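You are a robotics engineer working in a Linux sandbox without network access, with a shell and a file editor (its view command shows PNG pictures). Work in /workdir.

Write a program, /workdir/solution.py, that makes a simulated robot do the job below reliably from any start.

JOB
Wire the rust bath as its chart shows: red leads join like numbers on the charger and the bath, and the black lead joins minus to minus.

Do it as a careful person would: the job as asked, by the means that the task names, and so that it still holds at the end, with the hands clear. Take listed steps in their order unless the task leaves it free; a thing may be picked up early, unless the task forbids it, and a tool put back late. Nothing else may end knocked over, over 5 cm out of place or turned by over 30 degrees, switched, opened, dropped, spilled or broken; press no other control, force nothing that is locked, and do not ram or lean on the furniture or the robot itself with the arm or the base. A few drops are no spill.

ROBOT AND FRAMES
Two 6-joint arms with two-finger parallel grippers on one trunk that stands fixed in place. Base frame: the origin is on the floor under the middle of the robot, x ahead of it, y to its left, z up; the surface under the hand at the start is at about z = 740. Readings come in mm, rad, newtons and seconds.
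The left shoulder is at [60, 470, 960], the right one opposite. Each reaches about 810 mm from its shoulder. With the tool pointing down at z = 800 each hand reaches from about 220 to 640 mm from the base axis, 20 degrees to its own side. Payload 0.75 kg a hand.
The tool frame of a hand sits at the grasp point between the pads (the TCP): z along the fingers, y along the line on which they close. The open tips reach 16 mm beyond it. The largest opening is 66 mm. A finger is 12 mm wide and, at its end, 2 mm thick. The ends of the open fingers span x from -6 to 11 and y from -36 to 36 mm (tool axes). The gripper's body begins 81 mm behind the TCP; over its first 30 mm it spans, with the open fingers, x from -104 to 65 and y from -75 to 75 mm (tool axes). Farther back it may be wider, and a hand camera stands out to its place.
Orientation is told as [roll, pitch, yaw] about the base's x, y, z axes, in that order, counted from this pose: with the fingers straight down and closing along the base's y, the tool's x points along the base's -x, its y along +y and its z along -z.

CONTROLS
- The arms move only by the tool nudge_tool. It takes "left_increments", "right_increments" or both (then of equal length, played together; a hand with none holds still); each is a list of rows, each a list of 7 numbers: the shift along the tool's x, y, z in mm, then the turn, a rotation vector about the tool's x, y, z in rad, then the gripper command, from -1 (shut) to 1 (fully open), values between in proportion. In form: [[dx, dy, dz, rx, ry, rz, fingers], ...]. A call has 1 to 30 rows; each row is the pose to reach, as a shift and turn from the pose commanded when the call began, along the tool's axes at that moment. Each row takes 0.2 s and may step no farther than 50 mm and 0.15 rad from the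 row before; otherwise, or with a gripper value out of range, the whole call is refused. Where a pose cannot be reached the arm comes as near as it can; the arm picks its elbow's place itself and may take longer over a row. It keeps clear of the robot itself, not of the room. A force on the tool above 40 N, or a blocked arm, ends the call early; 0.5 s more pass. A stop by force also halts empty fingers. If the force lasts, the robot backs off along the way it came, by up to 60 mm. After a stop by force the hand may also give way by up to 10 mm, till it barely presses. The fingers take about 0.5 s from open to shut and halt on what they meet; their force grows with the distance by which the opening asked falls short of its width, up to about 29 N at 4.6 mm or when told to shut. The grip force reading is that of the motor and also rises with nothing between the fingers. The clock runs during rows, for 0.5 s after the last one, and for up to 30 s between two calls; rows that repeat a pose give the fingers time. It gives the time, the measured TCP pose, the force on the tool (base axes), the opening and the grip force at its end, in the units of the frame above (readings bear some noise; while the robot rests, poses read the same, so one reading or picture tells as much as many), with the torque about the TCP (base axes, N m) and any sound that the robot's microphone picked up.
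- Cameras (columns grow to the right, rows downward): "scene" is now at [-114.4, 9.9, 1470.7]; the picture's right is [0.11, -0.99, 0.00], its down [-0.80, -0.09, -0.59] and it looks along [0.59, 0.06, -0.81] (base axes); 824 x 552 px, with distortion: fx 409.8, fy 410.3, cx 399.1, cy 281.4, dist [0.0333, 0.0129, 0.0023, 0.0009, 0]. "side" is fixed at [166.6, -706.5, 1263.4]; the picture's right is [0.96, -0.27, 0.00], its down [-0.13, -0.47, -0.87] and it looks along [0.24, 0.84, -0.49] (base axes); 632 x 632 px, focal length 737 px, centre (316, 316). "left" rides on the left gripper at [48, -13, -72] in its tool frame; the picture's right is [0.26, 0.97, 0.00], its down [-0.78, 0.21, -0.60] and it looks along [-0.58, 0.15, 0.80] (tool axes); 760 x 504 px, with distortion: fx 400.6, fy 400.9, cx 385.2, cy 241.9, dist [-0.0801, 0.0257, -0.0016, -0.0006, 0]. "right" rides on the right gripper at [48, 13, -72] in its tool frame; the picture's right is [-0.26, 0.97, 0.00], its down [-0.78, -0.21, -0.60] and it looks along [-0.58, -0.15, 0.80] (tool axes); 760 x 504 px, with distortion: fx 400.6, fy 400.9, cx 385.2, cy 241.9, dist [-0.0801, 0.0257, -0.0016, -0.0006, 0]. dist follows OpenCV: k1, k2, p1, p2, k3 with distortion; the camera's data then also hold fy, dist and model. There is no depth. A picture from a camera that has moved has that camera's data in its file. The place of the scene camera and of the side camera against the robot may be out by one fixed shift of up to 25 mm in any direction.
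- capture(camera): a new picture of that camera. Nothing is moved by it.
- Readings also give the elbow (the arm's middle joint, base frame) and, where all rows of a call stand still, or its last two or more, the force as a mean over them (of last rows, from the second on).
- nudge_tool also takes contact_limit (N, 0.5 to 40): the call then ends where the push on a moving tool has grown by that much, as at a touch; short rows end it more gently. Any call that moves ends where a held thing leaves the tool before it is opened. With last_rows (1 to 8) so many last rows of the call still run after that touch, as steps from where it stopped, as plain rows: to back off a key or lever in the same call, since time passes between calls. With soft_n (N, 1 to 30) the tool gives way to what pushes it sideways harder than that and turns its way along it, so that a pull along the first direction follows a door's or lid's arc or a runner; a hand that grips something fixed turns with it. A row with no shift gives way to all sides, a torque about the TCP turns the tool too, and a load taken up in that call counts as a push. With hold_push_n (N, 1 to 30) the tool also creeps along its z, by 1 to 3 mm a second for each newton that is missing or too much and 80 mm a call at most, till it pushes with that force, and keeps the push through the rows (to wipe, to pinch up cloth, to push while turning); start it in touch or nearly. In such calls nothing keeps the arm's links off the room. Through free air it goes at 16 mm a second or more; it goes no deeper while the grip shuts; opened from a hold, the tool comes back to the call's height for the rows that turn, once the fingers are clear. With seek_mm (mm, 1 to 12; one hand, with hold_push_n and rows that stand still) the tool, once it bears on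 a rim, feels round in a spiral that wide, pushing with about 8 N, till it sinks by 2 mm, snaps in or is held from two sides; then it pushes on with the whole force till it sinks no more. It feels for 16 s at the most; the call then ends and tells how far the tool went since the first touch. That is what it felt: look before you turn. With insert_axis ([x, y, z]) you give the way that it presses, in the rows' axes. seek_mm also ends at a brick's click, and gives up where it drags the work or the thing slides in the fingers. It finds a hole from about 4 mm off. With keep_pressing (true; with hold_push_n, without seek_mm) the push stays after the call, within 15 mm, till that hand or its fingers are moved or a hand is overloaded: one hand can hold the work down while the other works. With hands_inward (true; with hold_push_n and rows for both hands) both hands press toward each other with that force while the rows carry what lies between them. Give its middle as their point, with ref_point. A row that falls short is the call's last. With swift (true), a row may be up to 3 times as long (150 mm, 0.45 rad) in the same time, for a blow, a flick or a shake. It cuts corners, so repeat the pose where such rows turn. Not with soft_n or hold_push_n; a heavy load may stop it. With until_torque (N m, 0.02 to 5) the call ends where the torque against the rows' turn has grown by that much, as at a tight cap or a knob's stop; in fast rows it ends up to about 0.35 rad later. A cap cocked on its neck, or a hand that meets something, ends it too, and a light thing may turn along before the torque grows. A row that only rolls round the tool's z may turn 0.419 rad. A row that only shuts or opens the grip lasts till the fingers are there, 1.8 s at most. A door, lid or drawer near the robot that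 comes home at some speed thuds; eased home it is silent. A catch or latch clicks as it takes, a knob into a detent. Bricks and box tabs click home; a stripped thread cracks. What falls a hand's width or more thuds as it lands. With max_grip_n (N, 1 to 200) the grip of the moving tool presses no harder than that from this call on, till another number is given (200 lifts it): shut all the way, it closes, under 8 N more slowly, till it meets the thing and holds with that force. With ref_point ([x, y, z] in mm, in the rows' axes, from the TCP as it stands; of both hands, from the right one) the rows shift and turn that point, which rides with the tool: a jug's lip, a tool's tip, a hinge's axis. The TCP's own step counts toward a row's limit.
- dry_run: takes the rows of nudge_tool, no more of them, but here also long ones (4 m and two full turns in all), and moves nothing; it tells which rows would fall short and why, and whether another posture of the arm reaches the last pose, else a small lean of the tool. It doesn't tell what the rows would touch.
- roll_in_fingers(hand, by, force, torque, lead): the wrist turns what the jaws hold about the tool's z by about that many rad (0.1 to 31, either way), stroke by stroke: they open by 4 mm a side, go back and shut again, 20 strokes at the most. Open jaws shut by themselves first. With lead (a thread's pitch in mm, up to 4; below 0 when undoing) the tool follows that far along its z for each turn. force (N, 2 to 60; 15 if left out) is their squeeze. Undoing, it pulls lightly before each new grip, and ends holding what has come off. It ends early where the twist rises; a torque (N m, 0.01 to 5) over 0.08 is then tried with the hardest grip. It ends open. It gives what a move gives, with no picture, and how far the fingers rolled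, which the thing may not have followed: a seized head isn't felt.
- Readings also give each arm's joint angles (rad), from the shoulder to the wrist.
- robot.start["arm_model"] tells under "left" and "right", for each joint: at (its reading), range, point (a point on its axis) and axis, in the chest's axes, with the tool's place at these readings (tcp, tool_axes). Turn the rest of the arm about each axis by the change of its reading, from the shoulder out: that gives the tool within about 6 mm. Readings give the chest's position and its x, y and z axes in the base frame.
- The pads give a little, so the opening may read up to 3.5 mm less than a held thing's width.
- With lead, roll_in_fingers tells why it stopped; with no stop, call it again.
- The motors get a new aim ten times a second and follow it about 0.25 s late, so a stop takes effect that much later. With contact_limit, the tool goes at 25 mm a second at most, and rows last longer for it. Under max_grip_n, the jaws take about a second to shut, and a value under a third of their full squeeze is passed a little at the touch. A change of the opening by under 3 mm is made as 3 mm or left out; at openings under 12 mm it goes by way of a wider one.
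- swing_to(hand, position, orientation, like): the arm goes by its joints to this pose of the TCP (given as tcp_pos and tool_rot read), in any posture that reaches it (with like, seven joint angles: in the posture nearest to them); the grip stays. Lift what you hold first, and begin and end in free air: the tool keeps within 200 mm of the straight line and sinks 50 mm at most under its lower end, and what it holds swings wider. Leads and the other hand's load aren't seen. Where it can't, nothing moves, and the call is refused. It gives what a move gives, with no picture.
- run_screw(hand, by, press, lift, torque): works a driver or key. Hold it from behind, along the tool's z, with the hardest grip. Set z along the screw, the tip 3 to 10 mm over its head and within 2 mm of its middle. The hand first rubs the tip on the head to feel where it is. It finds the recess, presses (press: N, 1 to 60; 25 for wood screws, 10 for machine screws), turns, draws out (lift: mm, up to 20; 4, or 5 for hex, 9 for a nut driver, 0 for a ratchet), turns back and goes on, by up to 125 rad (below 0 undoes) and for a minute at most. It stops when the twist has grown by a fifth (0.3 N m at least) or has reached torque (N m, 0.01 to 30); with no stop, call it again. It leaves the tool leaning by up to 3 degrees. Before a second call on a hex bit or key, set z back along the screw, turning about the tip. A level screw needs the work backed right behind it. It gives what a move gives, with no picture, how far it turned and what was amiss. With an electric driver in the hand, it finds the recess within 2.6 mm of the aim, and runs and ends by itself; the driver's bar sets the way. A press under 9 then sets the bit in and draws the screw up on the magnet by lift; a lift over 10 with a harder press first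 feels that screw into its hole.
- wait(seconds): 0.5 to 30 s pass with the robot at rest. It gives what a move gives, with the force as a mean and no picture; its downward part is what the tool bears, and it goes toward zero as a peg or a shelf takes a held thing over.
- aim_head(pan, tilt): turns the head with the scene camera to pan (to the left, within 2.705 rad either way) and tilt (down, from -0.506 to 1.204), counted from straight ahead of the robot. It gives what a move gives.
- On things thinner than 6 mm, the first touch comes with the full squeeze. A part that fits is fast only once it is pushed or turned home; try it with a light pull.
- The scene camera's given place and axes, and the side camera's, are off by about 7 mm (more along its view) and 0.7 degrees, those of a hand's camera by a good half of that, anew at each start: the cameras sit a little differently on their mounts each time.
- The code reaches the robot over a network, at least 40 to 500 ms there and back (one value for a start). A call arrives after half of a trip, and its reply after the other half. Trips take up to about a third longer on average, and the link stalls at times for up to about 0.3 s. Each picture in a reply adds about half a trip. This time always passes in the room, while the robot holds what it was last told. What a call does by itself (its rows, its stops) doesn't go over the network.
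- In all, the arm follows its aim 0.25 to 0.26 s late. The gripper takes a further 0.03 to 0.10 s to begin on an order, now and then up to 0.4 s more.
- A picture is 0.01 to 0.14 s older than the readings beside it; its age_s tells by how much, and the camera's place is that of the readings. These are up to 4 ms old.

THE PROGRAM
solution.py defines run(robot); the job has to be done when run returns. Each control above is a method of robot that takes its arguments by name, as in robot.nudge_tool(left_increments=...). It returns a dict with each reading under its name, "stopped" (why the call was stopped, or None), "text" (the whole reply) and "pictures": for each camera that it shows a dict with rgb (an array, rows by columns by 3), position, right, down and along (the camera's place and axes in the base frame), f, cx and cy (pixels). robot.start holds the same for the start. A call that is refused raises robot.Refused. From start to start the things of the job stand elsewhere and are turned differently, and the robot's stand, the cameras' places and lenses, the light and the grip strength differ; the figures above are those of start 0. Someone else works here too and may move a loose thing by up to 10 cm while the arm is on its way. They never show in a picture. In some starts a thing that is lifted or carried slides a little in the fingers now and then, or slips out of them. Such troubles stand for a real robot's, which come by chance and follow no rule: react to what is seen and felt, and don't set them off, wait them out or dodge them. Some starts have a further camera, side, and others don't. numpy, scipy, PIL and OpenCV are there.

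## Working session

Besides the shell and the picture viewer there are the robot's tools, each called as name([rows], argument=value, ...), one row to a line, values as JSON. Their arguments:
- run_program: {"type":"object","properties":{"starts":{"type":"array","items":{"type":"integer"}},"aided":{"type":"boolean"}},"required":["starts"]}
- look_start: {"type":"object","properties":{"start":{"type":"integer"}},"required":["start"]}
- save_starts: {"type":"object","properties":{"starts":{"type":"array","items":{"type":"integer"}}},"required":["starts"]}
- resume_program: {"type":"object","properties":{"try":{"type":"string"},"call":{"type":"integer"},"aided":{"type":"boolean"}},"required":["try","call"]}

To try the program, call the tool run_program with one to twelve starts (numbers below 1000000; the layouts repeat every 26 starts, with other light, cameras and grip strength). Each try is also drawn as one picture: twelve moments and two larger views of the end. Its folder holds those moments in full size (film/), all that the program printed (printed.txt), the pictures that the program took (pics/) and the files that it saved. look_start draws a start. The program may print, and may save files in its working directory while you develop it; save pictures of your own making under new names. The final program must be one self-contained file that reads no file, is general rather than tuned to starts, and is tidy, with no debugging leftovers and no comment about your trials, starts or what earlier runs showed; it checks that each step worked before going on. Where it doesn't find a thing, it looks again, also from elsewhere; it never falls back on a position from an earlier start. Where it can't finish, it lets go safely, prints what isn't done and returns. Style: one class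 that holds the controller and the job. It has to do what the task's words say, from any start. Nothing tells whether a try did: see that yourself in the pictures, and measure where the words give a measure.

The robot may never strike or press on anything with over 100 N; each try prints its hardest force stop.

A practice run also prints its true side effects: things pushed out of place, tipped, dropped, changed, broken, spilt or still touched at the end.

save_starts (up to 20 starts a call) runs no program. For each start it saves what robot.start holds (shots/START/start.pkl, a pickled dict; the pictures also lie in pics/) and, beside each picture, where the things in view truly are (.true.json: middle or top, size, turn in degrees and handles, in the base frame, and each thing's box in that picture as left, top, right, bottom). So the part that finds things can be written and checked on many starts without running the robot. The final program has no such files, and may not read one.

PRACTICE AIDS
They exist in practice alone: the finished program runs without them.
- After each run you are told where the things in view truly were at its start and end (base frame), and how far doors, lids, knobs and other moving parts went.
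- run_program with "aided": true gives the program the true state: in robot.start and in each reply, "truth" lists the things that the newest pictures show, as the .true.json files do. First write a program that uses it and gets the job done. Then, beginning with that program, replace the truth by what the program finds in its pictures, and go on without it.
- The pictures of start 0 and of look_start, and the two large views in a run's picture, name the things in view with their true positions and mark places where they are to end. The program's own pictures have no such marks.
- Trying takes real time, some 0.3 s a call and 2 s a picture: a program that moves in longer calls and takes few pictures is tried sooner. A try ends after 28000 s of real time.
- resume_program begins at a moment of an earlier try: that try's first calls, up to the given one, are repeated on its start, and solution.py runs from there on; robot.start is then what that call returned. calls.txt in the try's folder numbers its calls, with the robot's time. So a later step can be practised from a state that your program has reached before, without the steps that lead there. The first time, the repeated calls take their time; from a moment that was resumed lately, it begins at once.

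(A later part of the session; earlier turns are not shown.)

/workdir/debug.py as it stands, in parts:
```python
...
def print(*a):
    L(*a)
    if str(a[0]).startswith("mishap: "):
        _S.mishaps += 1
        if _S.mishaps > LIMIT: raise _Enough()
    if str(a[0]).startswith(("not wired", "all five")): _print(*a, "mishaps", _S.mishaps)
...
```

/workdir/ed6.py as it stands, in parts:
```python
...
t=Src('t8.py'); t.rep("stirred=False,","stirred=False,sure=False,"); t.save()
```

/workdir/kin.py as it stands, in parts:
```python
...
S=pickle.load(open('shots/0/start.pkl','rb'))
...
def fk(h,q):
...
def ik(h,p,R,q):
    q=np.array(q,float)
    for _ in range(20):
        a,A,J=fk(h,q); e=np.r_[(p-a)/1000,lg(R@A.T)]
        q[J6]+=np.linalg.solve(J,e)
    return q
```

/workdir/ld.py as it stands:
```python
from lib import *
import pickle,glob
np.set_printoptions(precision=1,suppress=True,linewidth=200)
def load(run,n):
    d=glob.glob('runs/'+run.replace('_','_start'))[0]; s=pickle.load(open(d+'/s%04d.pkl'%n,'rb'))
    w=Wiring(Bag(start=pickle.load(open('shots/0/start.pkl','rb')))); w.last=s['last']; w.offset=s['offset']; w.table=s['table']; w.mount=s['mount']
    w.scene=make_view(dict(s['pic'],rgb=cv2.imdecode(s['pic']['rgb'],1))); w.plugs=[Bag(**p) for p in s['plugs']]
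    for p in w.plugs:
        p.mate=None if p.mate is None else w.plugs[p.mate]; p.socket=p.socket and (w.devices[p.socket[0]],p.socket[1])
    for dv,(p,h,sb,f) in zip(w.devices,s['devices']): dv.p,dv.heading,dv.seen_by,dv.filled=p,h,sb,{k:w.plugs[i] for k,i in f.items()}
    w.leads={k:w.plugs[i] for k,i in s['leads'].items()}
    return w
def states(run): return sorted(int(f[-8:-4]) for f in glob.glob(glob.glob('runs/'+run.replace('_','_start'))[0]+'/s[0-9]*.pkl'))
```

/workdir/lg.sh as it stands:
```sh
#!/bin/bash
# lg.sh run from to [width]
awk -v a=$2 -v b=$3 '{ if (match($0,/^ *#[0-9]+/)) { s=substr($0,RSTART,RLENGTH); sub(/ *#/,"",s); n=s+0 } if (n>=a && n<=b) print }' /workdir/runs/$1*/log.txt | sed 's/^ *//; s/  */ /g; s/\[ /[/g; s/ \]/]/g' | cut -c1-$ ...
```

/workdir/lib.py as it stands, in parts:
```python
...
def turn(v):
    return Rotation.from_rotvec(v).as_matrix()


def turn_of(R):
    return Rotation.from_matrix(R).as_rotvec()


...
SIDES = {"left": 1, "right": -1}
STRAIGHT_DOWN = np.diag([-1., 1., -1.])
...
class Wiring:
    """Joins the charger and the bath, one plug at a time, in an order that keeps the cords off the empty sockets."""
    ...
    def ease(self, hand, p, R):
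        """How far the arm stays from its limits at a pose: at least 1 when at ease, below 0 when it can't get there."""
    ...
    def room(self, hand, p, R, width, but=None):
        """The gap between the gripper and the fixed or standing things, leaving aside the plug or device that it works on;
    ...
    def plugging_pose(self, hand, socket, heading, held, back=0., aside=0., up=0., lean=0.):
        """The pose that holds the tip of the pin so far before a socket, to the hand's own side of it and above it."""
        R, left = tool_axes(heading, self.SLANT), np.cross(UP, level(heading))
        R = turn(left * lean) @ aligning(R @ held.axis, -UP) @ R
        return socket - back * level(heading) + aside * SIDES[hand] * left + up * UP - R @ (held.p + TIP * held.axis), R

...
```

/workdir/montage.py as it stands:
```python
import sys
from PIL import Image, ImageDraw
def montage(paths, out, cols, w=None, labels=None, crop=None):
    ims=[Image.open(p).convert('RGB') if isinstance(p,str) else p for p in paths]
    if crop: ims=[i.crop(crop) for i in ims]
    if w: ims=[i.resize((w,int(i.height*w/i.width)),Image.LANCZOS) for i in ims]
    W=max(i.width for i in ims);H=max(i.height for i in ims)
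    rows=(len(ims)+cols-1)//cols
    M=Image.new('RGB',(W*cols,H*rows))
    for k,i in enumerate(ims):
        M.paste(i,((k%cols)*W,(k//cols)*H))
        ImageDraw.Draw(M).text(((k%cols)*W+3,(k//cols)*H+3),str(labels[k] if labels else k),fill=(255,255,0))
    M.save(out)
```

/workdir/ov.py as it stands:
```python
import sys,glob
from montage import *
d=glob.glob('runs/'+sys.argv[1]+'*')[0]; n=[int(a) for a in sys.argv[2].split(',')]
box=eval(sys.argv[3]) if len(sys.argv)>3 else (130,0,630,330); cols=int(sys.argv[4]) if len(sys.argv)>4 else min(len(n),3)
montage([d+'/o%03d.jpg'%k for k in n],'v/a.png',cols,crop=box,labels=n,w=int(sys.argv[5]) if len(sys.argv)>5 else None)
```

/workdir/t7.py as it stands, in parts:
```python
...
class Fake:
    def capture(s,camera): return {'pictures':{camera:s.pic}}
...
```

```bash
cd /workdir && ./lg.sh 033_start6 391 468 210
```

```text
#391 pic right true [269.0, -121.0, 804.0] tilt 101 yaw 99.0
held False 0.68 0.35 [1.7 -0.7 14.1] slant 52.8
held True 0.89 0.88 [3.1 -0.4 10.9] slant 57.8
insert bath 2
approach bath 2 -0.04
#392 t480 r 13 m[419.6 -54.7 958.] -> [416.2 -58.6 975.2] F [-2. -4. -1.] w 13.6 
#393 t482 r 5 c[459.6 -54.7 968.] -> [461.5 -54.5 968.3] F [-3. -5. -2.] w 13.6 
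sight right bath 2 110
#394 pic right true [458.0, -50.0, 956.0] tilt 32 yaw 152.0
held False 0.61 0.47 [3.1 -0.5 10.9] slant 57.8
held True 0.63 0.64 [3.7 -0.4 9.9] slant 55.3
dev bath [546.6 -124.3 849.4] [-1.8 0.7 2.4] d [-4.5 -0.3 2.8] score 0.77 [11, 25, 30, 30, 30]
= True
#395 t483 r 3 m[465.7 -47.1 922.9] -> [469.2 -48.8 912.1] F [3. 2. 0.] w 13.6 
#396 t484 r 3 c[465.7 -47.1 922.9] -> [465.6 -46.8 930.3] F [2. 5. -1.] w 13.6 
sight right bath 2 18 30
#397 pic right true [465.0, -42.0, 918.0] tilt 13 yaw 158.0
held False 0.75 0.88 [3.1 -0.5 10.9] slant 57.8
dev bath [545.8 -126.6 849.6] [-0.6 -0.6 -0.7] d [0.6 -2.5 1.3] score 0.76 [17, 30, 28, 30, 30]
= True
#398 t486 r 3 m[481.7 -44.4 899.9] -> [481.8 -42.4 924.2] F [0. 0. 1.] w 13.6 
#399 t487 r 3 c[481.7 -44.4 899.9] -> [483.3 -41.9 899.3] F [-1. -5. 1.] w 13.6 
#400 t488 r 2 c[481.7 -44.4 899.9] -> [480.6 -44.5 893.3] F [2. 5. -2.] w 13.6 
#401 t489 r 2 c[481.7 -44.4 899.9] -> [482.1 -45.8 898.5] F [0. 2. -2.] w 13.6 
sight right bath 2 6 15
#402 pic right true [483.0, -41.0, 886.0] tilt 1 yaw 158.0
held False 0.63 0.72 [3. -0.6 10.9] slant 57.8
dev bath [546.9 -125.6 850.] [-0.2 -0.4 -0.7] d [0.9 -0.9 2.] score 0.49 [0, 19, 21, 0, 28]
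= True
touch bath 2 -0.04
#403 t490 r 4 c[503.2 -43.6 897.] -> [504. -42.3 904.7] F [-3. -2. 1.] w 13.6 
#404 t492 r 2 c[503.2 -43.6 897.] -> [503.4 -44.2 898.1] F [1. 1. 2.] w 13.6 
lower right [503.2 -43.6 888.] R[-1. -3. -58.] 2
#405 t492 r 2 c[503.2 -43.6 894.] -> [502.7 -43.7 893.2] F [-2. -5. 1.] w 13.6 
#406 t494 r 2 c[503.2 -43.6 891.5] -> [503. -43.4 891.2] F [0. 1. 1.] w 13.6 
#407 t494 r 2 c[503.2 -43.6 889.] -> [502.5 -43.4 888.4] F [1. 1. 0.] w 13.6 
#408 t496 r 2 c[503.2 -43.6 886.5] -> [502.8 -43.4 888.] F [-2. -3. 1.] w 13.6 
#409 t496 r 2 c[503.2 -43.6 884.] -> [503.1 -43.6 885.8] F [-2. -4. 2.] w 13.6 
#410 t498 r 2 c[503.2 -43.6 881.5] -> [503.9 -42.9 885.8] F [-4. -4. 3.] w 13.6 
= -2.22
#411 t498 r 2 c[503.9 -42.9 885.8] F3 -> [504.1 -42.9 885.8] F [-2. -2. 5.] w 13.6 
sound bath 2
sight right bath 2 2 6
#412 pic right true [505.0, -38.0, 873.0] tilt 2 yaw 157.0
held False 0.58 0.53 [3. -0.6 10.9] slant 57.8
held True 0.70 0.47 [2.5 -0.5 11.9] slant 59.2
dev bath [547. -124.1 848.7] [-0. 0. 0.] d [-0.4 0.5 -0.5] score 0.32 [0, 4, 0, 0, 28]
dev bath [546.8 -124.1 848.7] [-0. 0.1 0.1] d [-0.6 0.6 -0.5] score 0.32 [1, 4, 0, 0, 28]
dev bath [552.2 -118.9 852.4] [-0.1 -0.1 0.4] d [4.7 5.7 0.5] score 0.08 [0, 3, 0, 0, 5]
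dev bath [547.2 -124.3 848.6] [-0.1 0.1 -0.1] d [-0.3 0.4 2.2] score 0.31 [0, 4, 0, 0, 28]
= True
= sounded [4.3 -0.1 5.6] 
#413 t500 r 3 c[504.1 -42.9 894.8] -> [503.2 -42.7 887.1] F [-1. -1. -3.] w 13.6 
#414 t501 r 3 c[508.2 -37.4 894.8] -> [508.6 -37. 903.] F [-3. -5. 0.] w 13.6 
#415 t502 r 2 c[508.2 -37.4 894.8] -> [507.2 -37.2 895.3] F [1. 2. 2.] w 13.6 
lower right [508.1 -37.4 885.8] R[-1. -3. -58.] 2
#416 t503 r 2 c[508.2 -37.4 891.8] -> [508.2 -37.5 892.2] F [-2. -4. 1.] w 13.6 
#417 t504 r 2 c[508.2 -37.4 889.3] -> [508.5 -37.7 889.3] F [-1. -4. 2.] w 13.6 
#418 t505 r 2 c[508.2 -37.4 886.8] -> [509.1 -37.5 886.3] F [1. -0. 0.] w 13.6 
#419 t506 r 2 c[508.2 -37.4 884.3] -> [509.2 -36.4 885.8] F [-0. 0. 5.] w 13.6 
#420 t507 r 2 c[508.2 -37.4 881.8] -> [509.6 -36.1 885.7] F [-4. 1. 7.] w 13.6 
= -0.11
press 885.81
#421 t508 r 3 c[509.6 -36.1 885.7] F5 -> [509.6 -36.1 885.8] F [-5. -4. 9.] w 13.6 
#422 t509 r 3 c[509.7 -36.1 885.8] F7 -> [509.7 -36.2 885.7] F [-4. -3. 14.] w 13.6 
#423 t510 r 2 c[509.9 -36.1 885.7] F10 -> [509.9 -35.9 885.6] F [-7. -7. 15.] w 13.6 
#424 t512 r 3 c[509.9 -35.9 885.6] -> [510.7 -35.8 885.7] F [-0. 1. 1.] w 13.6 
= 0.21
sound bath 2 0
sight right bath 2 2 6
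#425 pic right true [512.0, -31.0, 873.0] tilt 3 yaw 158.0
held False 0.44 0.29 [4.3 -0.3 5.6] slant 57.8
held True 0.70 0.65 [2.6 -0.6 13.2] slant 57.1
dev bath [547.2 -124.1 848.5] [0. -0. 0.1] d [0.1 0. -0.2] score 0.30 [0, 6, 0, 0, 27]
dev bath [547.1 -123.9 848.5] [-0.1 0. -0.] d [0. 0.2 -0.1] score 0.30 [0, 6, 0, 0, 27]
dev bath [553.8 -123.9 851.2] [-0.3 -0.1 0.3] d [6.7 0.2 -0.3] score 0.10 [0, 0, 0, 0, 6]
dev bath [547.2 -124. 848.5] [-0.1 0. -0.] d [0.2 0.1 2.6] score 0.30 [0, 6, 0, 0, 27]
= True
= sounded [4.1 -0.1 7.4] hindered
#426 t513 r 3 c[510.7 -35.8 895.3] -> [511. -34.8 886.6] F [-2. -1. -2.] w 13.6 
#427 t514 r 2 c[506.1 -37.8 895.3] -> [506.3 -38. 896.2] F [2. 4. -2.] w 13.6 
lower right [506.1 -37.8 886.4] R[-1. -2. -57.] 2
#428 t515 r 3 c[506.1 -37.8 892.3] -> [505.5 -39.1 893.2] F [1. 3. 1.] w 13.6 
#429 t516 r 2 c[506.1 -37.8 889.8] -> [506.9 -37.8 896.8] F [-2. -4. 1.] w 13.6 
#430 t517 r 2 c[506.1 -37.8 887.3] -> [506. -37.5 886.5] F [-1. -1. 1.] w 13.6 
#431 t518 r 2 c[506.1 -37.8 884.8] -> [506. -37.8 884.3] F [-1. -2. 2.] w 13.6 
#432 t519 r 2 c[506.1 -37.8 882.3] -> [506.3 -37.6 883.5] F [1. -2. 3.] w 13.6 
#433 t520 r 2 c[506.1 -37.8 879.8] -> [506.6 -37.5 882.] F [1. -2. 4.] w 13.6 
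= -4.35
press 886.35
#434 t522 r 4 c[506.6 -37.5 882.] F5 -> [506.6 -37.8 880.3] F [2. 1. 6.] w 13.6 
#435 t523 r 4 c[506.7 -37.2 880.3] F5 -> [506.6 -37.2 877.5] F [-2. -4. 5.] w 13.6 
#436 t525 r 8 c[506.5 -37.8 877.5] F5 -> [506.9 -37.9 875.9] F [3. 4. 4.] w 13.6 
#437 t527 r 8 c[506.7 -37.2 875.9] F5 -> [506.3 -37.1 875.6] F [-1. -6. 7.] w 13.6 
#438 t529 r 7 c[506.5 -37.8 875.6] F7 -> [506.9 -37.9 875.5] F [3. 4. 7.] w 13.6 
#439 t532 r 9 c[506.7 -37.2 875.5] F10 -> [506.7 -36.9 874.4] F [-4. -6. 14.] w 13.6 
#440 t534 r 7 c[506.5 -37.8 874.4] F12 -> [507.4 -38.4 874.1] F [3. 4. 11.] w 13.6 
#441 t536 r 8 c[506.7 -37.2 874.1] F15 -> [506.6 -37.3 873.5] F [-2. -4. 17.] w 13.6 
#442 t538 r 7 c[506.5 -37.8 873.5] F17 -> [507.5 -38.5 873.1] F [5. 5. 15.] w 13.6 
#443 t540 r 8 c[506.7 -37.2 873.] F20 -> [506.8 -37.2 872.6] F [-4. -5. 23.] w 13.6 
#444 t542 r 5 c[506.8 -37.2 872.6] -> [506.4 -36.8 872.4] F [-2. 1. 6.] w 13.6 
= 13.75
upright bath
#445 pic right true [508.0, -33.0, 860.0] tilt 1 yaw 154.0
held False 0.23 0.12 [4.4 0.2 7.7] slant 57.1
held True 0.37 0.47 [-2.2 -0.4 16.1] slant 31.7
= False
pull_out
#446 t544 r 8 c[506.3 -37.8 876.4] F-2 -> [506.4 -36.9 872.5] F [2. 5. -2.] w 13.6 
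#447 t546 r 8 c[506.6 -35.8 876.5] F-5 -> [506.2 -35.8 872.9] F [-2. -6. -7.] w 13.6 
#448 t549 r 9 c[506.3 -37.8 876.9] F-8 -> [508.3 -36.1 873.1] F [4. 7. -6.] w 13.6 
#449 t551 r 8 c[506.6 -35.8 877.1] F-11 -> [511.6 -36.8 883.4] F [-2. -8. -10.] w 13.6 
#450 t554 r 11 c[506.3 -37.8 887.4] F-14 -> [510.2 -35.9 873.3] F [7. 14. -9.] w 13.6 
#451 t556 r 10 c[506.6 -35.8 877.3] F-17 -> [513.4 -35. 897.] F [-4. -8. -11.] w 13.9 
#452 t558 r 3 c[513.4 -35. 897.] -> [507.5 -32.7 874.3] F [3. 8. -7.] w 13.6 
#453 pic right true [509.0, -28.0, 861.0] tilt 2 yaw 154.0
held False 0.27 0.14 [-2.3 -0.5 16.] slant 31.7
held True 0.31 0.04 [-0. -0.3 9.7] slant 62.4
!! the plug does not sit well in the fingers
!! the plug does not sit well in the fingers
mishap: the plug does not sit well in the fingers
recover
put_back
pull_out
#454 t560 r 7 c[507.4 -33.7 878.3] F-2 -> [508. -32.4 874.7] F [3. 6. -2.] w 13.6 
#455 t562 r 8 c[507.7 -31.7 878.7] F-5 -> [508.1 -31.3 874.5] F [-3. -6. -7.] w 13.6 
#456 t564 r 9 c[507.4 -33.7 878.5] F-8 -> [509. -31.4 874.6] F [4. 7. -8.] w 13.6 
#457 t566 r 8 c[507.7 -31.7 878.6] F-11 -> [512.7 -32.4 885.4] F [-3. -7. -10.] w 13.6 
#458 t570 r 12 c[507.4 -33.7 889.4] F-14 -> [510.7 -30.7 875.1] F [9. 14. -8.] w 13.6 
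#459 t572 r 10 c[507.7 -31.7 879.1] F-17 -> [514.9 -31.2 898.2] F [-3. -8. -11.] w 13.8 
#460 t573 r 3 c[514.9 -31.2 898.2] -> [509. -29.2 876.1] F [2. 6. -6.] w 13.6 
#461 t574 r 3 m[486. -53.7 964.3] -> [495.2 -51.3 876.6] F [-4. -6. -1.] w 13.6 ['stops so far: 1', 'stopped in row 3 (right hand): the arm was blocked; RB']
!! the right arm was stopped: stopped in row 3 (right hand): the arm was blocked; the commanded pose is now the measured one
the right arm was stopped: stopped in row 3 (right hand): the arm was blocked; the commanded pose is now the measured one
put_back
pull_out
#462 t576 r 7 c[495. -52.3 880.6] F-2 -> [497.3 -49.7 876.7] F [4. 5. -6.] w 13.6 ['stops so far: 1']
#463 t579 r 8 c[495.4 -50.3 880.7] F-5 -> [498.4 -48. 880.8] F [-3. -6. -10.] w 13.6 ['stops so far: 1']
#464 t581 r 10 c[495. -52.3 884.8] F-8 -> [496.4 -46.7 876.7] F [4. 9. -9.] w 13.6 ['stops so far: 1']
#465 t584 r 9 c[495.4 -50.3 880.7] F-11 -> [500.1 -46.7 892.8] F [-3. -6. -11.] w 14.0 ['stops so far: 1']
#466 t587 r 13 c[495. -52.3 896.8] F-14 -> [498.6 -45.3 877.4] F [-2. -5. -3.] w 13.8 ['stops so far: 2', 'stopped in row 13 (right hand): the arm was blocked; RB']
!! the right arm was stopped: stopped in row 13 (right hand): the arm was blocked; the commanded pose is now the measured one
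!! the right arm was stopped: stopped in row 13 (right hand): the arm was blocked; the commanded pose is now the measured one
the right arm was stopped: stopped in row 13 (right hand): the arm was blocked; the commanded pose is now the measured one
#467 t589 r 3 c[495. -52.3 896.8] F-14 -> [498.5 -45.3 877.3] F [0. 0. -0.] w 29.8 {'max_grip_n': 200.0} ['stops so far: 2']
survey
#468 t590 r 3 m[477. -66.2 950.] -> [480.3 -64.5 938.3] F [3. 4. -0.] w 29.8 ['stops so far: 2']
```

```bash
cd /workdir && ls runs/033_start3 | grep -v '^[os][0-9]' ; sed -n 605,616p runs/033_start3/calls.txt | cut -c1-400
```

```text
calls.txt
film
film.png
fits.pkl
log.txt
pics
printed.txt
solution.py
605 951.3 s nudge_tool
606 952.9 s nudge_tool
607 955.2 s nudge_tool
608 957.4 s nudge_tool
609 958.7 s nudge_tool
610 959.1 s capture
611 961.1 s nudge_tool
612 963.0 s nudge_tool
613 964.9 s nudge_tool
614 966.4 s nudge_tool
615 968.1 s nudge_tool
616 969.6 s nudge_tool
```

```bash
cd /workdir && cat kin.py; python3 - <<'E'
import pickle,numpy as np
np.set_printoptions(precision=3,suppress=True,linewidth=200)
s=pickle.load(open('shots/3/start.pkl','rb'))
m=s['arm_model']['left']
for k,v in m.items(): print(k,np.array(v))
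print(s['chest position'],s['chest axes'])
E
grep -n "joints allow" -r runs/*/printed.txt | head -3
```

```text
import pickle, numpy as np
from scipy.spatial.transform import Rotation as Rot
R0=np.diag([-1.,1,-1])
def rv(v): return Rot.from_rotvec(v).as_matrix()
def lg(R): return Rot.from_matrix(R).as_rotvec()
S=pickle.load(open('shots/0/start.pkl','rb'))
J6=[0,1,3,4,5,6]
def fk(h,q):
    m=S['arm_model'][h]; at=np.array(m['at']); R=np.eye(3); t=np.zeros(3); ax=[];pt=[]
    for i in J6:
        a=R@np.array(m['axis'][i]); p=R@np.array(m['point'][i])+t
        ax.append(a);pt.append(p)
        T=rv(a*(q[i]-at[i])); R=T@R; t=T@(t-p)+p
    tcp=R@np.array(m['tcp'])+t; TR=R@np.array(m['tool_axes']).T
    J=np.stack([np.r_[np.cross(a,tcp-p)/1000,a] for a,p in zip(ax,pt)],1)
    return tcp+[0,0,960],TR,J
def ik(h,p,R,q):
    q=np.array(q,float)
    for _ in range(20):
        a,A,J=fk(h,q); e=np.r_[(p-a)/1000,lg(R@A.T)]
        q[J6]+=np.linalg.solve(J,e)
    return q
at [0.691 0.06  0.    1.599 0.001 1.493 0.689]
range [[-3.054  3.054]
 [-1.815  1.222]
 [ 0.     0.   ]
 [ 0.035  3.107]
 [-3.054  3.054]
 [-1.833  2.199]
 [-3.054  3.054]]
point [[ 60.  470.  -48. ]
 [ 60.  470.    0. ]
 [ 60.  470.    0. ]
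 [119.7 420.6 295.9]
 [273.3 293.7 278.2]
 [350.  230.2 269.4]
 [349.  230.8 164.6]]
axis [[ 0.     0.    -1.   ]
 [ 0.637  0.771  0.   ]
 [ 0.     0.     0.   ]
 [ 0.637  0.771  0.   ]
 [-0.768  0.635  0.088]
 [ 0.637  0.771 -0.001]
 [ 0.009 -0.006  1.   ]]
slides [False False False False False False False]
tcp [348.2 231.4  69.6]
tool_axes [[-1.     0.001  0.009]
 [ 0.001  1.     0.006]
 [-0.009  0.006 -1.   ]]
[-0.1, 0.0, 960.2] [[1.0, 0.0, 0.0], [0.0, 1.0, 0.0], [0.0, 0.0, 1.0]]
```

```bash
cd /workdir && cat > t26.py <<'E'
from lib import *
import kin,pickle
np.set_printoptions(precision=3,suppress=True,linewidth=200)
q=np.array(kin.S['left_joint angles'])
p0,R0,_=kin.fk('left',q)
R=Rotation.from_euler("ZXY",np.radians([7,6,-50])).as_matrix()@STRAIGHT_DOWN
p=np.array([598,48,890.])
for k in np.linspace(0,1,30):
    q=kin.ik('left',p0+k*(p-p0),turn(k*turn_of(R@R0.T))@R0,q)
print(q); a,A,J=kin.fk('left',q); print(a); print(J); print(np.linalg.svd(J*np.repeat([1,.2],3)[:,None])[1])
print(np.degrees(np.linalg.solve(J,[0,0,.01,0,0,0])))
E
python3 t26.py
```

```text
[ 0.864  1.139  0.     0.477 -0.826  1.164  1.135]
[598.  48. 890.]
[[-0.422 -0.045 -0.092 -0.098 -0.076  0.   ]
 [-0.538  0.053  0.107 -0.076  0.179  0.   ]
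 [-0.    -0.67  -0.373 -0.135 -0.045  0.   ]
 [ 0.     0.76   0.76  -0.649  0.537 -0.752]
 [ 0.     0.65   0.65   0.76   0.415 -0.16 ]
 [-1.     0.    -0.     0.046  0.735  0.64 ]]
[0.846 0.735 0.259 0.236 0.123 0.024]
[-0.    -0.307 -1.3    0.509  1.089 -1.287]
```

```bash
cd /workdir && cat > solution.py <<'E'
import numpy as np
def run(robot):
    print(robot.start["text"][:1500])
    r = robot.capture(camera="left")
    print([(t["name"], t["centre"], t["tilt"]) for t in r["truth"] if "plug" in t["name"] and t["centre"][2] > 835], r["pictures"]["left"]["position"])
    r = robot.wait(seconds=1.0)
    print(r["left_tcp_pos"], r["left_force"], r["left_joint angles"])
E
```

```text
(no output)
```

resume_program(try="033_start3", call=608, aided=true)

```text
start 3: the program ran to its end; ended at 960 s after 2 calls; force stops 0; side effects: rb lead0 b is still touched; rb lead1 is still touched; picture: runs/035_start3/film.png
truly, at the start (base frame, mm): red lead middle [286.0, 76.0, 743.0]; red banana plug middle [300.0, 344.0, 747.0], turned 176.0 degrees; red banana plug middle [272.0, -193.0, 747.0], turned 175.0 degrees; red lead middle [336.0, 75.0, 743.0]; red banana plug middle [336.0, 344.0, 747.0], turned -180.0 degrees; red banana plug middle [336.0, -194.0, 747.0], turned 180.0 degrees; red lead middle [402.0, 77.0, 743.0]; red banana plug middle [402.0, 346.0, 747.0], turned -180.0 degrees; red banana plug middle [402.0, -192.0, 747.0], turned 180.0 degrees; red lead middle [435.0, 85.0, 743.0]; red banana plug middle [435.0, 354.0, 747.0], turned -180.0 degrees; red banana plug middle [435.0, -184.0, 747.0], turned 180.0 degrees; black lead middle [369.0, 80.0, 743.0]; black banana plug middle [369.0, 349.0, 747.0], turned -180.0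 degrees; black banana plug middle [369.0, -189.0, 747.0], turned 180.0 degrees; grey rust bath middle [545.0, -32.0, 793.0], turned -90.0 degrees
truly, at the end (base frame, mm): red lead middle [523.0, 138.0, 861.0]; red banana plug middle [510.0, 294.0, 832.0], turned -17.0 degrees; red banana plug middle [597.0, 48.0, 873.0], turned 146.0 degrees; red lead middle [490.0, 113.0, 851.0]; red banana plug middle [510.0, 256.0, 831.0], turned -4.0 degrees; red banana plug middle [518.0, 52.0, 858.0], turned 157.0 degrees; red lead middle [445.0, 52.0, 801.0]; red banana plug middle [510.0, 218.0, 832.0], turned -3.0 degrees; red banana plug middle [401.0, -173.0, 747.0], turned -174.0 degrees; red lead middle [479.0, 47.0, 813.0]; red banana plug middle [511.0, 180.0, 831.0], turned -1.0 degrees; red banana plug middle [441.0, -171.0, 748.0], turned 7.0 degrees; black lead middle [465.0, 26.0, 809.0]; black banana plug middle [511.0, 142.0, 831.0], turned -2.0 degrees; black banana plug middle [385.0, -194.0, 747.0], turned -6.0 degrees; grey rust bath middle [551.0, -36.0, 793.0], turned -92.0 degrees
time_s: 957.4
left_tcp_pos: [595.9, 51.4, 860.7]
left_tool_rot: [0.216, -0.813, -0.021]
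left_force: [-2.4, 2.4, -0.5]
left_wrist_torque: [0.08, 0.02, 0.07]
left_grip_width: 13.6
left_grip_force: 31.0
left_joint angles: [0.862, 1.267, 0.0, 0.298, -0.785, 1.257, 1.063]
left_elbow: [257.9, 239.0, 993.0]
right_tcp_pos: [295.5, -434.0, 1034.6]
right_tool_rot: [0.04, -0.013, 0.0]
right_force: [0.5, 0.5, 0.1]
right_wrist_torque: [0.0, -0.02, -0.06]
right_grip_width: 65.5
right_grip_force: 0.0
right_joint angles: [0.12, -0.407, 0.0, 2.061, 0.038, 1.471, 0.115]
right_elbow: [-4.1, -478.1, 1258.9]
left joints allow a turn about the tool's z of: [4.014, -1.92]
chest position: [-0.1, 0.0, 960.2]
chest axes: [[1.0, 0.0, 0.0], [0.0, 1.0, 0.0], [0.0, 0.0, 1.0]]
head pan, tilt: [0.101, 0.901]
[('red banana plug', [605.0, 39.0, 873.0], 1), ('red banana plug', [518.0, 52.0, 858.0], 0)] [511.9  22.6 860.7]
[599.9, 42.6, 892.3] [5.8, -6.3, 10.5] [0.869, 1.232, 0.0, 0.286, -0.806, 1.234, 1.08]
```

```bash
cd /workdir && cat > t26.py <<'E'
from lib import *
import kin,pickle
np.set_printoptions(precision=3,suppress=True,linewidth=200)
for st in (0,3):
    kin.S=pickle.load(open('shots/%d/start.pkl'%st,'rb'))
    for q in ([0.862,1.267,0,0.298,-0.785,1.257,1.063],[0.869, 1.232, 0.0, 0.286, -0.806, 1.234, 1.08]):
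        a,A,J=kin.fk('left',q); print(a,Rotation.from_matrix(A@STRAIGHT_DOWN).as_euler('xyz'), np.linalg.norm(a-200*A[:,2]-[60,470,960]))
w=Wiring(Bag(start=kin.S))
R=Rotation.from_euler("xyz",[0.216, -0.813, -0.021]).as_matrix()@STRAIGHT_DOWN
print(np.degrees(Rotation.from_matrix(R @ STRAIGHT_DOWN).as_euler("ZXY")), w.ease('left',np.array([595.9,51.4,860.7]),R))
R=Rotation.from_euler("ZXY",np.radians([7,6,-50])).as_matrix()@STRAIGHT_DOWN
print(w.ease('left',np.array([598,48,890.]),R), w.shoulder)
E
python3 t26.py
```

```text
[595.827  51.451 860.742] [ 0.217 -0.814 -0.02 ] 604.931711459765
[599.767  42.251 892.63 ] [ 0.146 -0.875  0.02 ] 605.100337560065
[595.852  51.384 860.602] [ 0.217 -0.814 -0.021] 604.9723867340894
[599.797  42.177 892.491] [ 0.146 -0.875  0.02 ] 605.1437411597644
[  7.852   8.471 -47.254] -1.0501565509073272
-0.044517867563376966 {'left': array([ 59.9, 470. , 960.2]), 'right': array([  59.9, -470. ,  960.2])}
```

```bash
cd /workdir && cat > t27.py <<'E'
from ld import *
import sys
np.set_printoptions(precision=1,suppress=True,linewidth=250)
def table(w,name):
    device=w.devices[1]
    for hand in SIDES:
        axis = np.array([np.sin(w.SLANT), 0, np.cos(w.SLANT)]); held = Bag(p=9 * axis + [-4, 0, 3], axis=axis)
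        socket = w.socket(device, name)
        shift = device.seen_by[hand].p - device.p if hand in device.seen_by else w.offset[hand]
        E=[];Rm=[]
        H=np.arange(-60,61,7.5)
        for heading in device.heading + np.radians(H):
            poses = [w.plugging_pose(hand, socket, heading, held, *at) for at in ((0, 0, -16), (0, 6, 0), (28, 0, 0), *w.LOOKOUTS[1:])]
            E.append(min(w.ease(hand,p+shift,R) for p,R in poses)); Rm.append(min(w.room(hand,p,R,26,device) for p,R in poses))
        print(hand,'socket',socket,'shift',shift,'seen' * (hand in device.seen_by)); print(' '.join('%5.0f'%h for h in H)); print(' '.join('%5.1f'%e for e in E)); print(' '.join('%5.1f'%e for e in Rm))
for a in sys.argv[1:]:
    r,n,name=a.split(':'); table(load(r,int(n)),name)
E
python3 t27.py 033_3:556:1 033_0:431:1 033_17:512:1 033_11:455:1
```

```text
left socket [616.9  44.5 847.7] shift [-9.6 12.1  0. ] 
  -60   -52   -45   -38   -30   -22   -15    -8     0     8    15    22    30    38    45    52    60
  0.9   0.7   0.2  -0.1   0.1   0.6   1.1   1.0   0.7   0.3  -1.0  -1.2  -1.4  -1.6  -1.9  -2.1  -2.3
  5.5   8.6  10.8   6.1   1.6   0.7  -2.4  -2.9  -1.0   8.5   3.1   0.7   1.6   6.2  10.8  11.4  11.4
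right socket [616.9  44.5 847.7] shift [-20.2  17.7   2.2] seen
  -60   -52   -45   -38   -30   -22   -15    -8     0     8    15    22    30    38    45    52    60
 -3.3  -3.1  -2.8  -2.6  -2.3  -2.1  -1.9  -1.7  -1.6  -1.4  -1.3  -1.2  -1.1  -1.1  -1.1  -1.1  -1.2
 11.4  11.4   8.5   6.1   1.6   0.7   3.2   8.5  -1.0  -2.8  -2.5   0.7   1.6   6.2  10.8  11.4  11.4
left socket [557.  -15.9 847.6] shift [12.3  7.9 -0. ] 
  -60   -52   -45   -38   -30   -22   -15    -8     0     8    15    22    30    38    45    52    60
  0.8   0.4   0.1   0.2   0.6   0.9   0.7   0.4   0.1  -1.1  -1.3  -1.5  -1.7  -2.0  -2.2  -2.4  -2.7
  5.9  11.4  10.8   6.1   1.6   0.7  -2.4  -2.9  -1.0   8.5   3.2   0.7   1.6   6.1  10.8  11.4  11.4
right socket [557.  -15.9 847.6] shift [15.9 -0.5 -3.7] seen
  -60   -52   -45   -38   -30   -22   -15    -8     0     8    15    22    30    38    45    52    60
 -2.5  -2.2  -2.0  -1.8  -1.5  -1.3  -1.1   0.1   0.5   0.9   1.1   0.9   0.4  -0.1  -0.1   0.3   0.9
  4.6   4.2   4.2   6.1   1.6   0.7   3.2   8.5  -1.0  -2.9  -2.4   0.7   1.6   6.1  10.8  11.4  11.4
left socket [681.7  31.4 846.6] shift [-12.2  32.8   1.5] seen
  -60   -52   -45   -38   -30   -22   -15    -8     0     8    15    22    30    38    45    52    60
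 -1.1  -0.0   0.2   0.3   0.3   0.3   0.1  -1.0  -1.1  -1.3  -1.4  -1.6  -1.8  -2.0  -2.3  -2.5  -2.7
 11.2  11.4  10.8   6.2   1.6   0.7  -2.5  -2.8  -1.0   8.5   3.3   0.7   1.7   6.0  10.8  11.4  11.4
right socket [681.7  31.4 846.6] shift [-18.1  27.4   0. ] 
  -60   -52   -45   -38   -30   -22   -15    -8     0     8    15    22    30    38    45    52    60
 -3.6  -3.3  -3.1  -2.8  -2.6  -2.4  -2.2  -2.0  -1.9  -1.8  -1.7  -1.6  -1.5  -1.5  -1.6  -1.6  -1.7
 11.4  11.4  10.8   6.2   1.6   0.7   3.1   8.5  -1.0  -2.9  -2.4   0.7   1.7   6.0  10.8  11.4  11.4
left socket [583.2  26.7 846.6] shift [21.5 -2.5 -0. ] 
  -60   -52   -45   -38   -30   -22   -15    -8     0     8    15    22    30    38    45    52    60
  0.7   0.5   0.1   0.2   0.6   0.8   0.6   0.3  -0.0  -1.1  -1.3  -1.5  -1.7  -2.0  -2.2  -2.5  -2.7
  2.9   2.9   6.0   6.3   1.5   0.7  -2.5  -2.8  -1.0   8.6   3.4   0.7   1.7   6.0  10.8  11.4  11.4
right socket [583.2  26.7 846.6] shift [ 23.6 -11.3  -0.7] seen
  -60   -52   -45   -38   -30   -22   -15    -8     0     8    15    22    30    38    45    52    60
 -2.8  -2.6  -2.4  -2.1  -1.9  -1.7  -1.5  -1.3  -1.2  -1.0   0.1   0.3   0.4   0.4   0.3   0.1  -1.0
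 11.4   5.9   2.9   2.9   1.5   0.7   3.0   8.5  -1.1  -3.0  -2.3   0.7   1.7   6.0  10.8  11.4  11.4
```

```bash
cd /workdir && for d in runs/033_start*; do echo -n "$d: "; grep -E "^ *(approach|sight .* 110)" $d/log.txt | awk '{ if ($1=="approach") {printf " %s%s:%d", substr($2,1,1),substr($3,1,1),$4*57.3; f=1} else if (f) {printf "%s", substr($2,1,1); f=0} }'; echo; done
```

```text
runs/033_start0:  cm:5l c4:5l c3:4l c2:5l c1:5l b2:0r b1:60r bm:0r b3:0r b4:-1r
runs/033_start1:  cm:10l c4:10l c3:10l c2:10l c1:10l b2:-2l b2:-3l b1:4l bm:21r b3:6r b4:-1r
runs/033_start11:  cm:0l c4:1l c3:1l c2:1l c1:1l b2:10r b1:40r bm:3r b3:3r b4:3r
runs/033_start12:  cm:-1l c4:-1l c3:-1l c2:0l c1:0l b2:1r b1:61 b1:61r bm:2r b3:2r b4:1r
runs/033_start15:  cm:5l c4:5l c3:5l c2:5l c1:5l b2:2r b1:55r bm:4r b3:4r b3:4r b4:3r
runs/033_start17:  cm:2l c4:2l c3:1l c2:2l c1:10l b2:1l b1:-36l bm:16r b3:8r b4:0r
runs/033_start20:  cm:-2l c4:4l c3:5l c2:5l c1:12l b2:-2l b1:5l bm:-1l b3:5r b4:-1r
runs/033_start22:  cm:4l c4:12l
runs/033_start3:  cm:0l c4:0l c3:0l c2:0l c1:0l b2:21r b1:6l
runs/033_start6:  cm:0l c4:0l c3:0l c2:0l c1:0l b2:-2r
runs/033_start7:  cm:5l c4:5l c4:5l c3:6l c2:5l c1:5l b2:0l b1:-52l b1:-52l bm:0r b3:0r b4:1r
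runs/033_start9:  cm:0l c4:0l c3:0l c2:0l c1:0l b2:13r b1:35r
```

```bash
cd /workdir && python3 ov.py 033_start6 402,412,425,445,453 "(180,0,580,330)" 3
```

```text
(no output)
```

View /workdir/v/a.png

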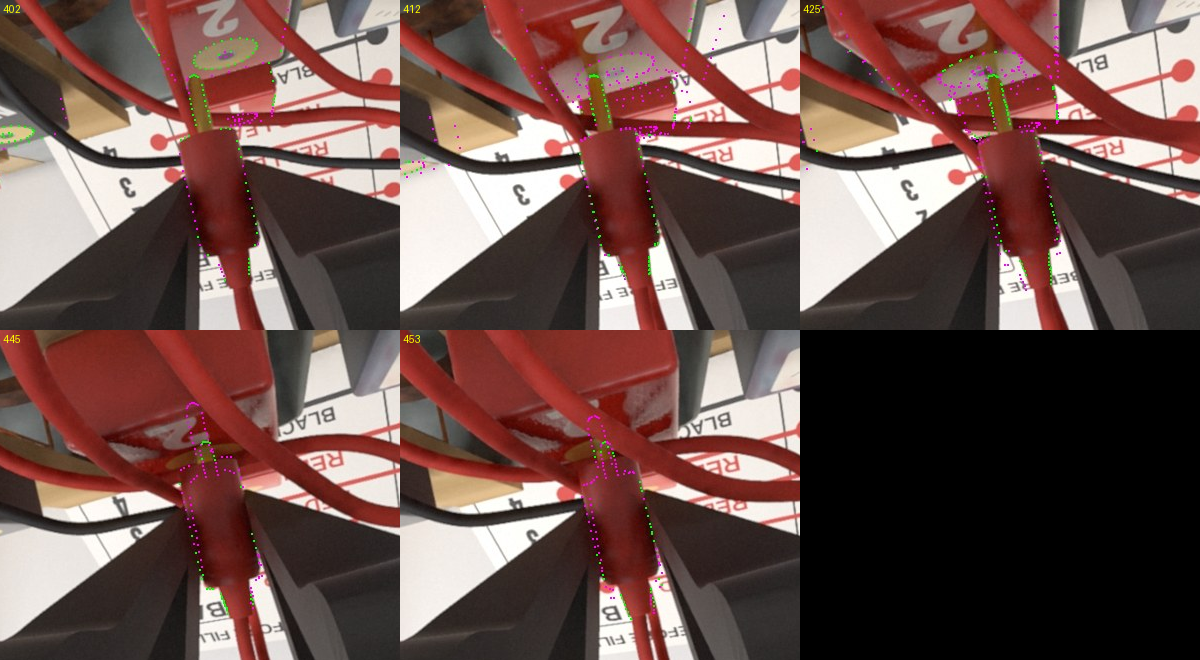

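```bash
cd /workdir && for d in runs/033_start*; do grep -A5 -E "^ *upright" $d/log.txt | grep -E "pic|held|= (True|False)" | sed 's/^ *//; s/  */ /g' | tr '\n' '|' | sed 's/|#/\n#/g' | sed "s/^/${d#runs/033_start} /"; echo; done | grep -v '^$' | cut -c1-220
```

```text
0 #495 pic right true [569.0, -8.0, 860.0] tilt 2 yaw 176.0|held False 0.46 0.47 [ 1.5 -0.1 10.7] slant 51.8|held True 0.68 0.51 [ 0.5 -0.3 13.7] slant 37.8|= False|
1 #228 pic left true [543.0, 273.0, 834.0] tilt 2 yaw 4.0|held False 0.50 0.35 [ 2.9 0.6 10.7] slant 60.4|held True 0.58 0.65 [ 2.8 0.6 11.2] slant 61.9|= True
1 #450 pic left true [522.0, 109.0, 862.0] tilt 3 yaw 160.0|held False 0.40 0.24 [0.2 0.1 8.3] slant 52.5|held True 0.46 0.39 [0.1 0.1 8.8] slant 49.5|= True
1 #524 pic left true [526.0, 111.0, 861.0] tilt 1 yaw 151.0|held False 0.28 0.24 [ 3.2 -0.1 12.5] slant 57.8|held True 0.31 0.17 [ 0.8 -0. 12.5] slant 58.7|
11 #218 pic left true [520.0, 178.0, 835.0] tilt 2 yaw -4.0|held False 0.48 0.47 [3.4 0.4 9.9] slant 59.4|held True 0.57 0.41 [ 2.8 0.6 11.3] slant 54.4|= True|
15 #632 pic right true [558.0, 8.0, 864.0] tilt 4 yaw 171.0|held False 0.46 0.44 [ 4.4 0.2 11.3] slant 50.7|held True 0.78 0.61 [ 3.2 -0.6 16.5] slant 48.5|= True
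15 #1354 pic right true [471.0, -171.0, 860.0] tilt 1 yaw -105.0|held False 0.33 0.42 [ 5.5 -0.2 9.9] slant 59.7|held True 0.50 0.64 [ 5.1 -0.5 11.9] slant 62.0|= True|
17 #267 pic left true [565.0, 263.0, 837.0] tilt 3 yaw 5.0|held False 0.52 0.25 [-0. 0.7 13.8] slant 53.0|held True 0.57 0.57 [-0.2 0.4 13.2] slant 48.9|= True|
20 #137 pic left true [554.0, 236.0, 840.0] tilt 5 yaw -16.0|held False 0.26 0.00 [ 3.8 0.5 12.8] slant 54.2|held True 0.83 0.59 [ 2.9 0.5 13. ] slant 45.6|= True
20 #209 pic left true [555.0, 236.0, 835.0] tilt 2 yaw -15.0|held False 0.54 0.44 [-0.9 0.7 13. ] slant 54.2|held True 0.62 0.59 [-0.6 0.2 11.8] slant 49.0|= True|
3 #382 pic left true [508.0, 294.0, 839.0] tilt 4 yaw -2.0|held False 0.61 0.46 [-0.2 0.3 11.8] slant 55.2|held True 0.72 0.42 [-0.5 0.3 11.9] slant 49.3|= True
3 #610 pic left true [596.0, 49.0, 873.0] tilt 1 yaw 146.0|held False 0.57 0.46 [2.9 0.2 8.4] slant 48.8|held True 0.68 0.57 [ 1.6 0.2 11.5] slant 52.9|= True|
6 #445 pic right true [508.0, -33.0, 860.0] tilt 1 yaw 154.0|held False 0.23 0.12 [4.4 0.2 7.7] slant 57.1|held True 0.37 0.47 [-2.2 -0.4 16.1] slant 31.7|= False|
7 #528 pic left true [529.0, 223.0, 835.0] tilt 2 yaw 0.0|held False 0.42 0.46 [ 1.7 0.5 11.4] slant 54.9|held True 0.51 0.44 [ 1.2 0.7 12.8] slant 54.0|= True
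7 #594 pic left true [526.0, 261.0, 837.0] tilt 3 yaw 7.0|held False 0.50 0.47 [ 0.4 0.7 14.1] slant 54.4|held True 0.63 0.64 [ 0.6 0.3 13.4] slant 41.5|= False
7 #628 pic left true [526.0, 261.0, 835.0] tilt 1 yaw 7.0|held False 0.54 0.49 [ 0.1 0.8 14.6] slant 54.4|held True 0.53 0.62 [ 0.6 0.3 12.8] slant 48.5|= True
7 #1038 pic right true [549.0, -25.0, 859.0] tilt 2 yaw 134.0|held False 0.37 0.19 [ 3.7 -0. 9.2] slant 53.3|held True 0.55 0.37 [ 3. -0.3 11.5] slant 49.2|= True|
```

```bash
cd /workdir && cat t17.py; python3 t17.py 033 200 2>/dev/null | grep -E "shove|pull" | cut -c1-330 | head -40
```

```text
import sys,glob,re,numpy as np
# per insertion: sequence of sweeps, soundings, presses
for d in sorted(glob.glob('runs/'+sys.argv[1]+'*')):
    out=None; call=0
    L=[l.strip() for l in open(d+'/log.txt')]
    for i,t in enumerate(L):
        m=re.match(r'#(\d+)',t)
        if m: call=int(m.group(1))
        if t.startswith(('insert','survey')):
            if out and (sum(o.startswith('P') for o in out)>=int(sys.argv[2]) ): print(' '.join(out))
            out=[d[9:],t[7:8]+t.split()[-1],'#%d'%call] if t.startswith('insert') else None
        if out is None: continue
        if t.startswith('sweep'): out.append('\n   SW')
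        elif t.startswith('sound'): out.append('\n      S#%d'%call)
        elif t.startswith('held'):
            w=t.replace('[',' ').replace(']',' ').split(); out.append('h%s(%s,%s|%s,%s,%s)'%('!' if w[1]=='True' else '',w[2][1:],w[3][1:],w[4],w[6],w[8][:2]))
        elif t.startswith('= sounded'): w=t.replace('[',' ').replace(']',' ').split(); out.append('->(%s,%s)'%(w[2],w[4]))
        elif t.startswith('press'):
            r=next((x for x in L[i+1:] if x.startswith(('= ','!!'))),''); out.append('P'+r[2:7])
        elif t.startswith(('shove','pull_out')): out.append(t)
        elif 'heard: snap' in t: out.append('SNAP')
```

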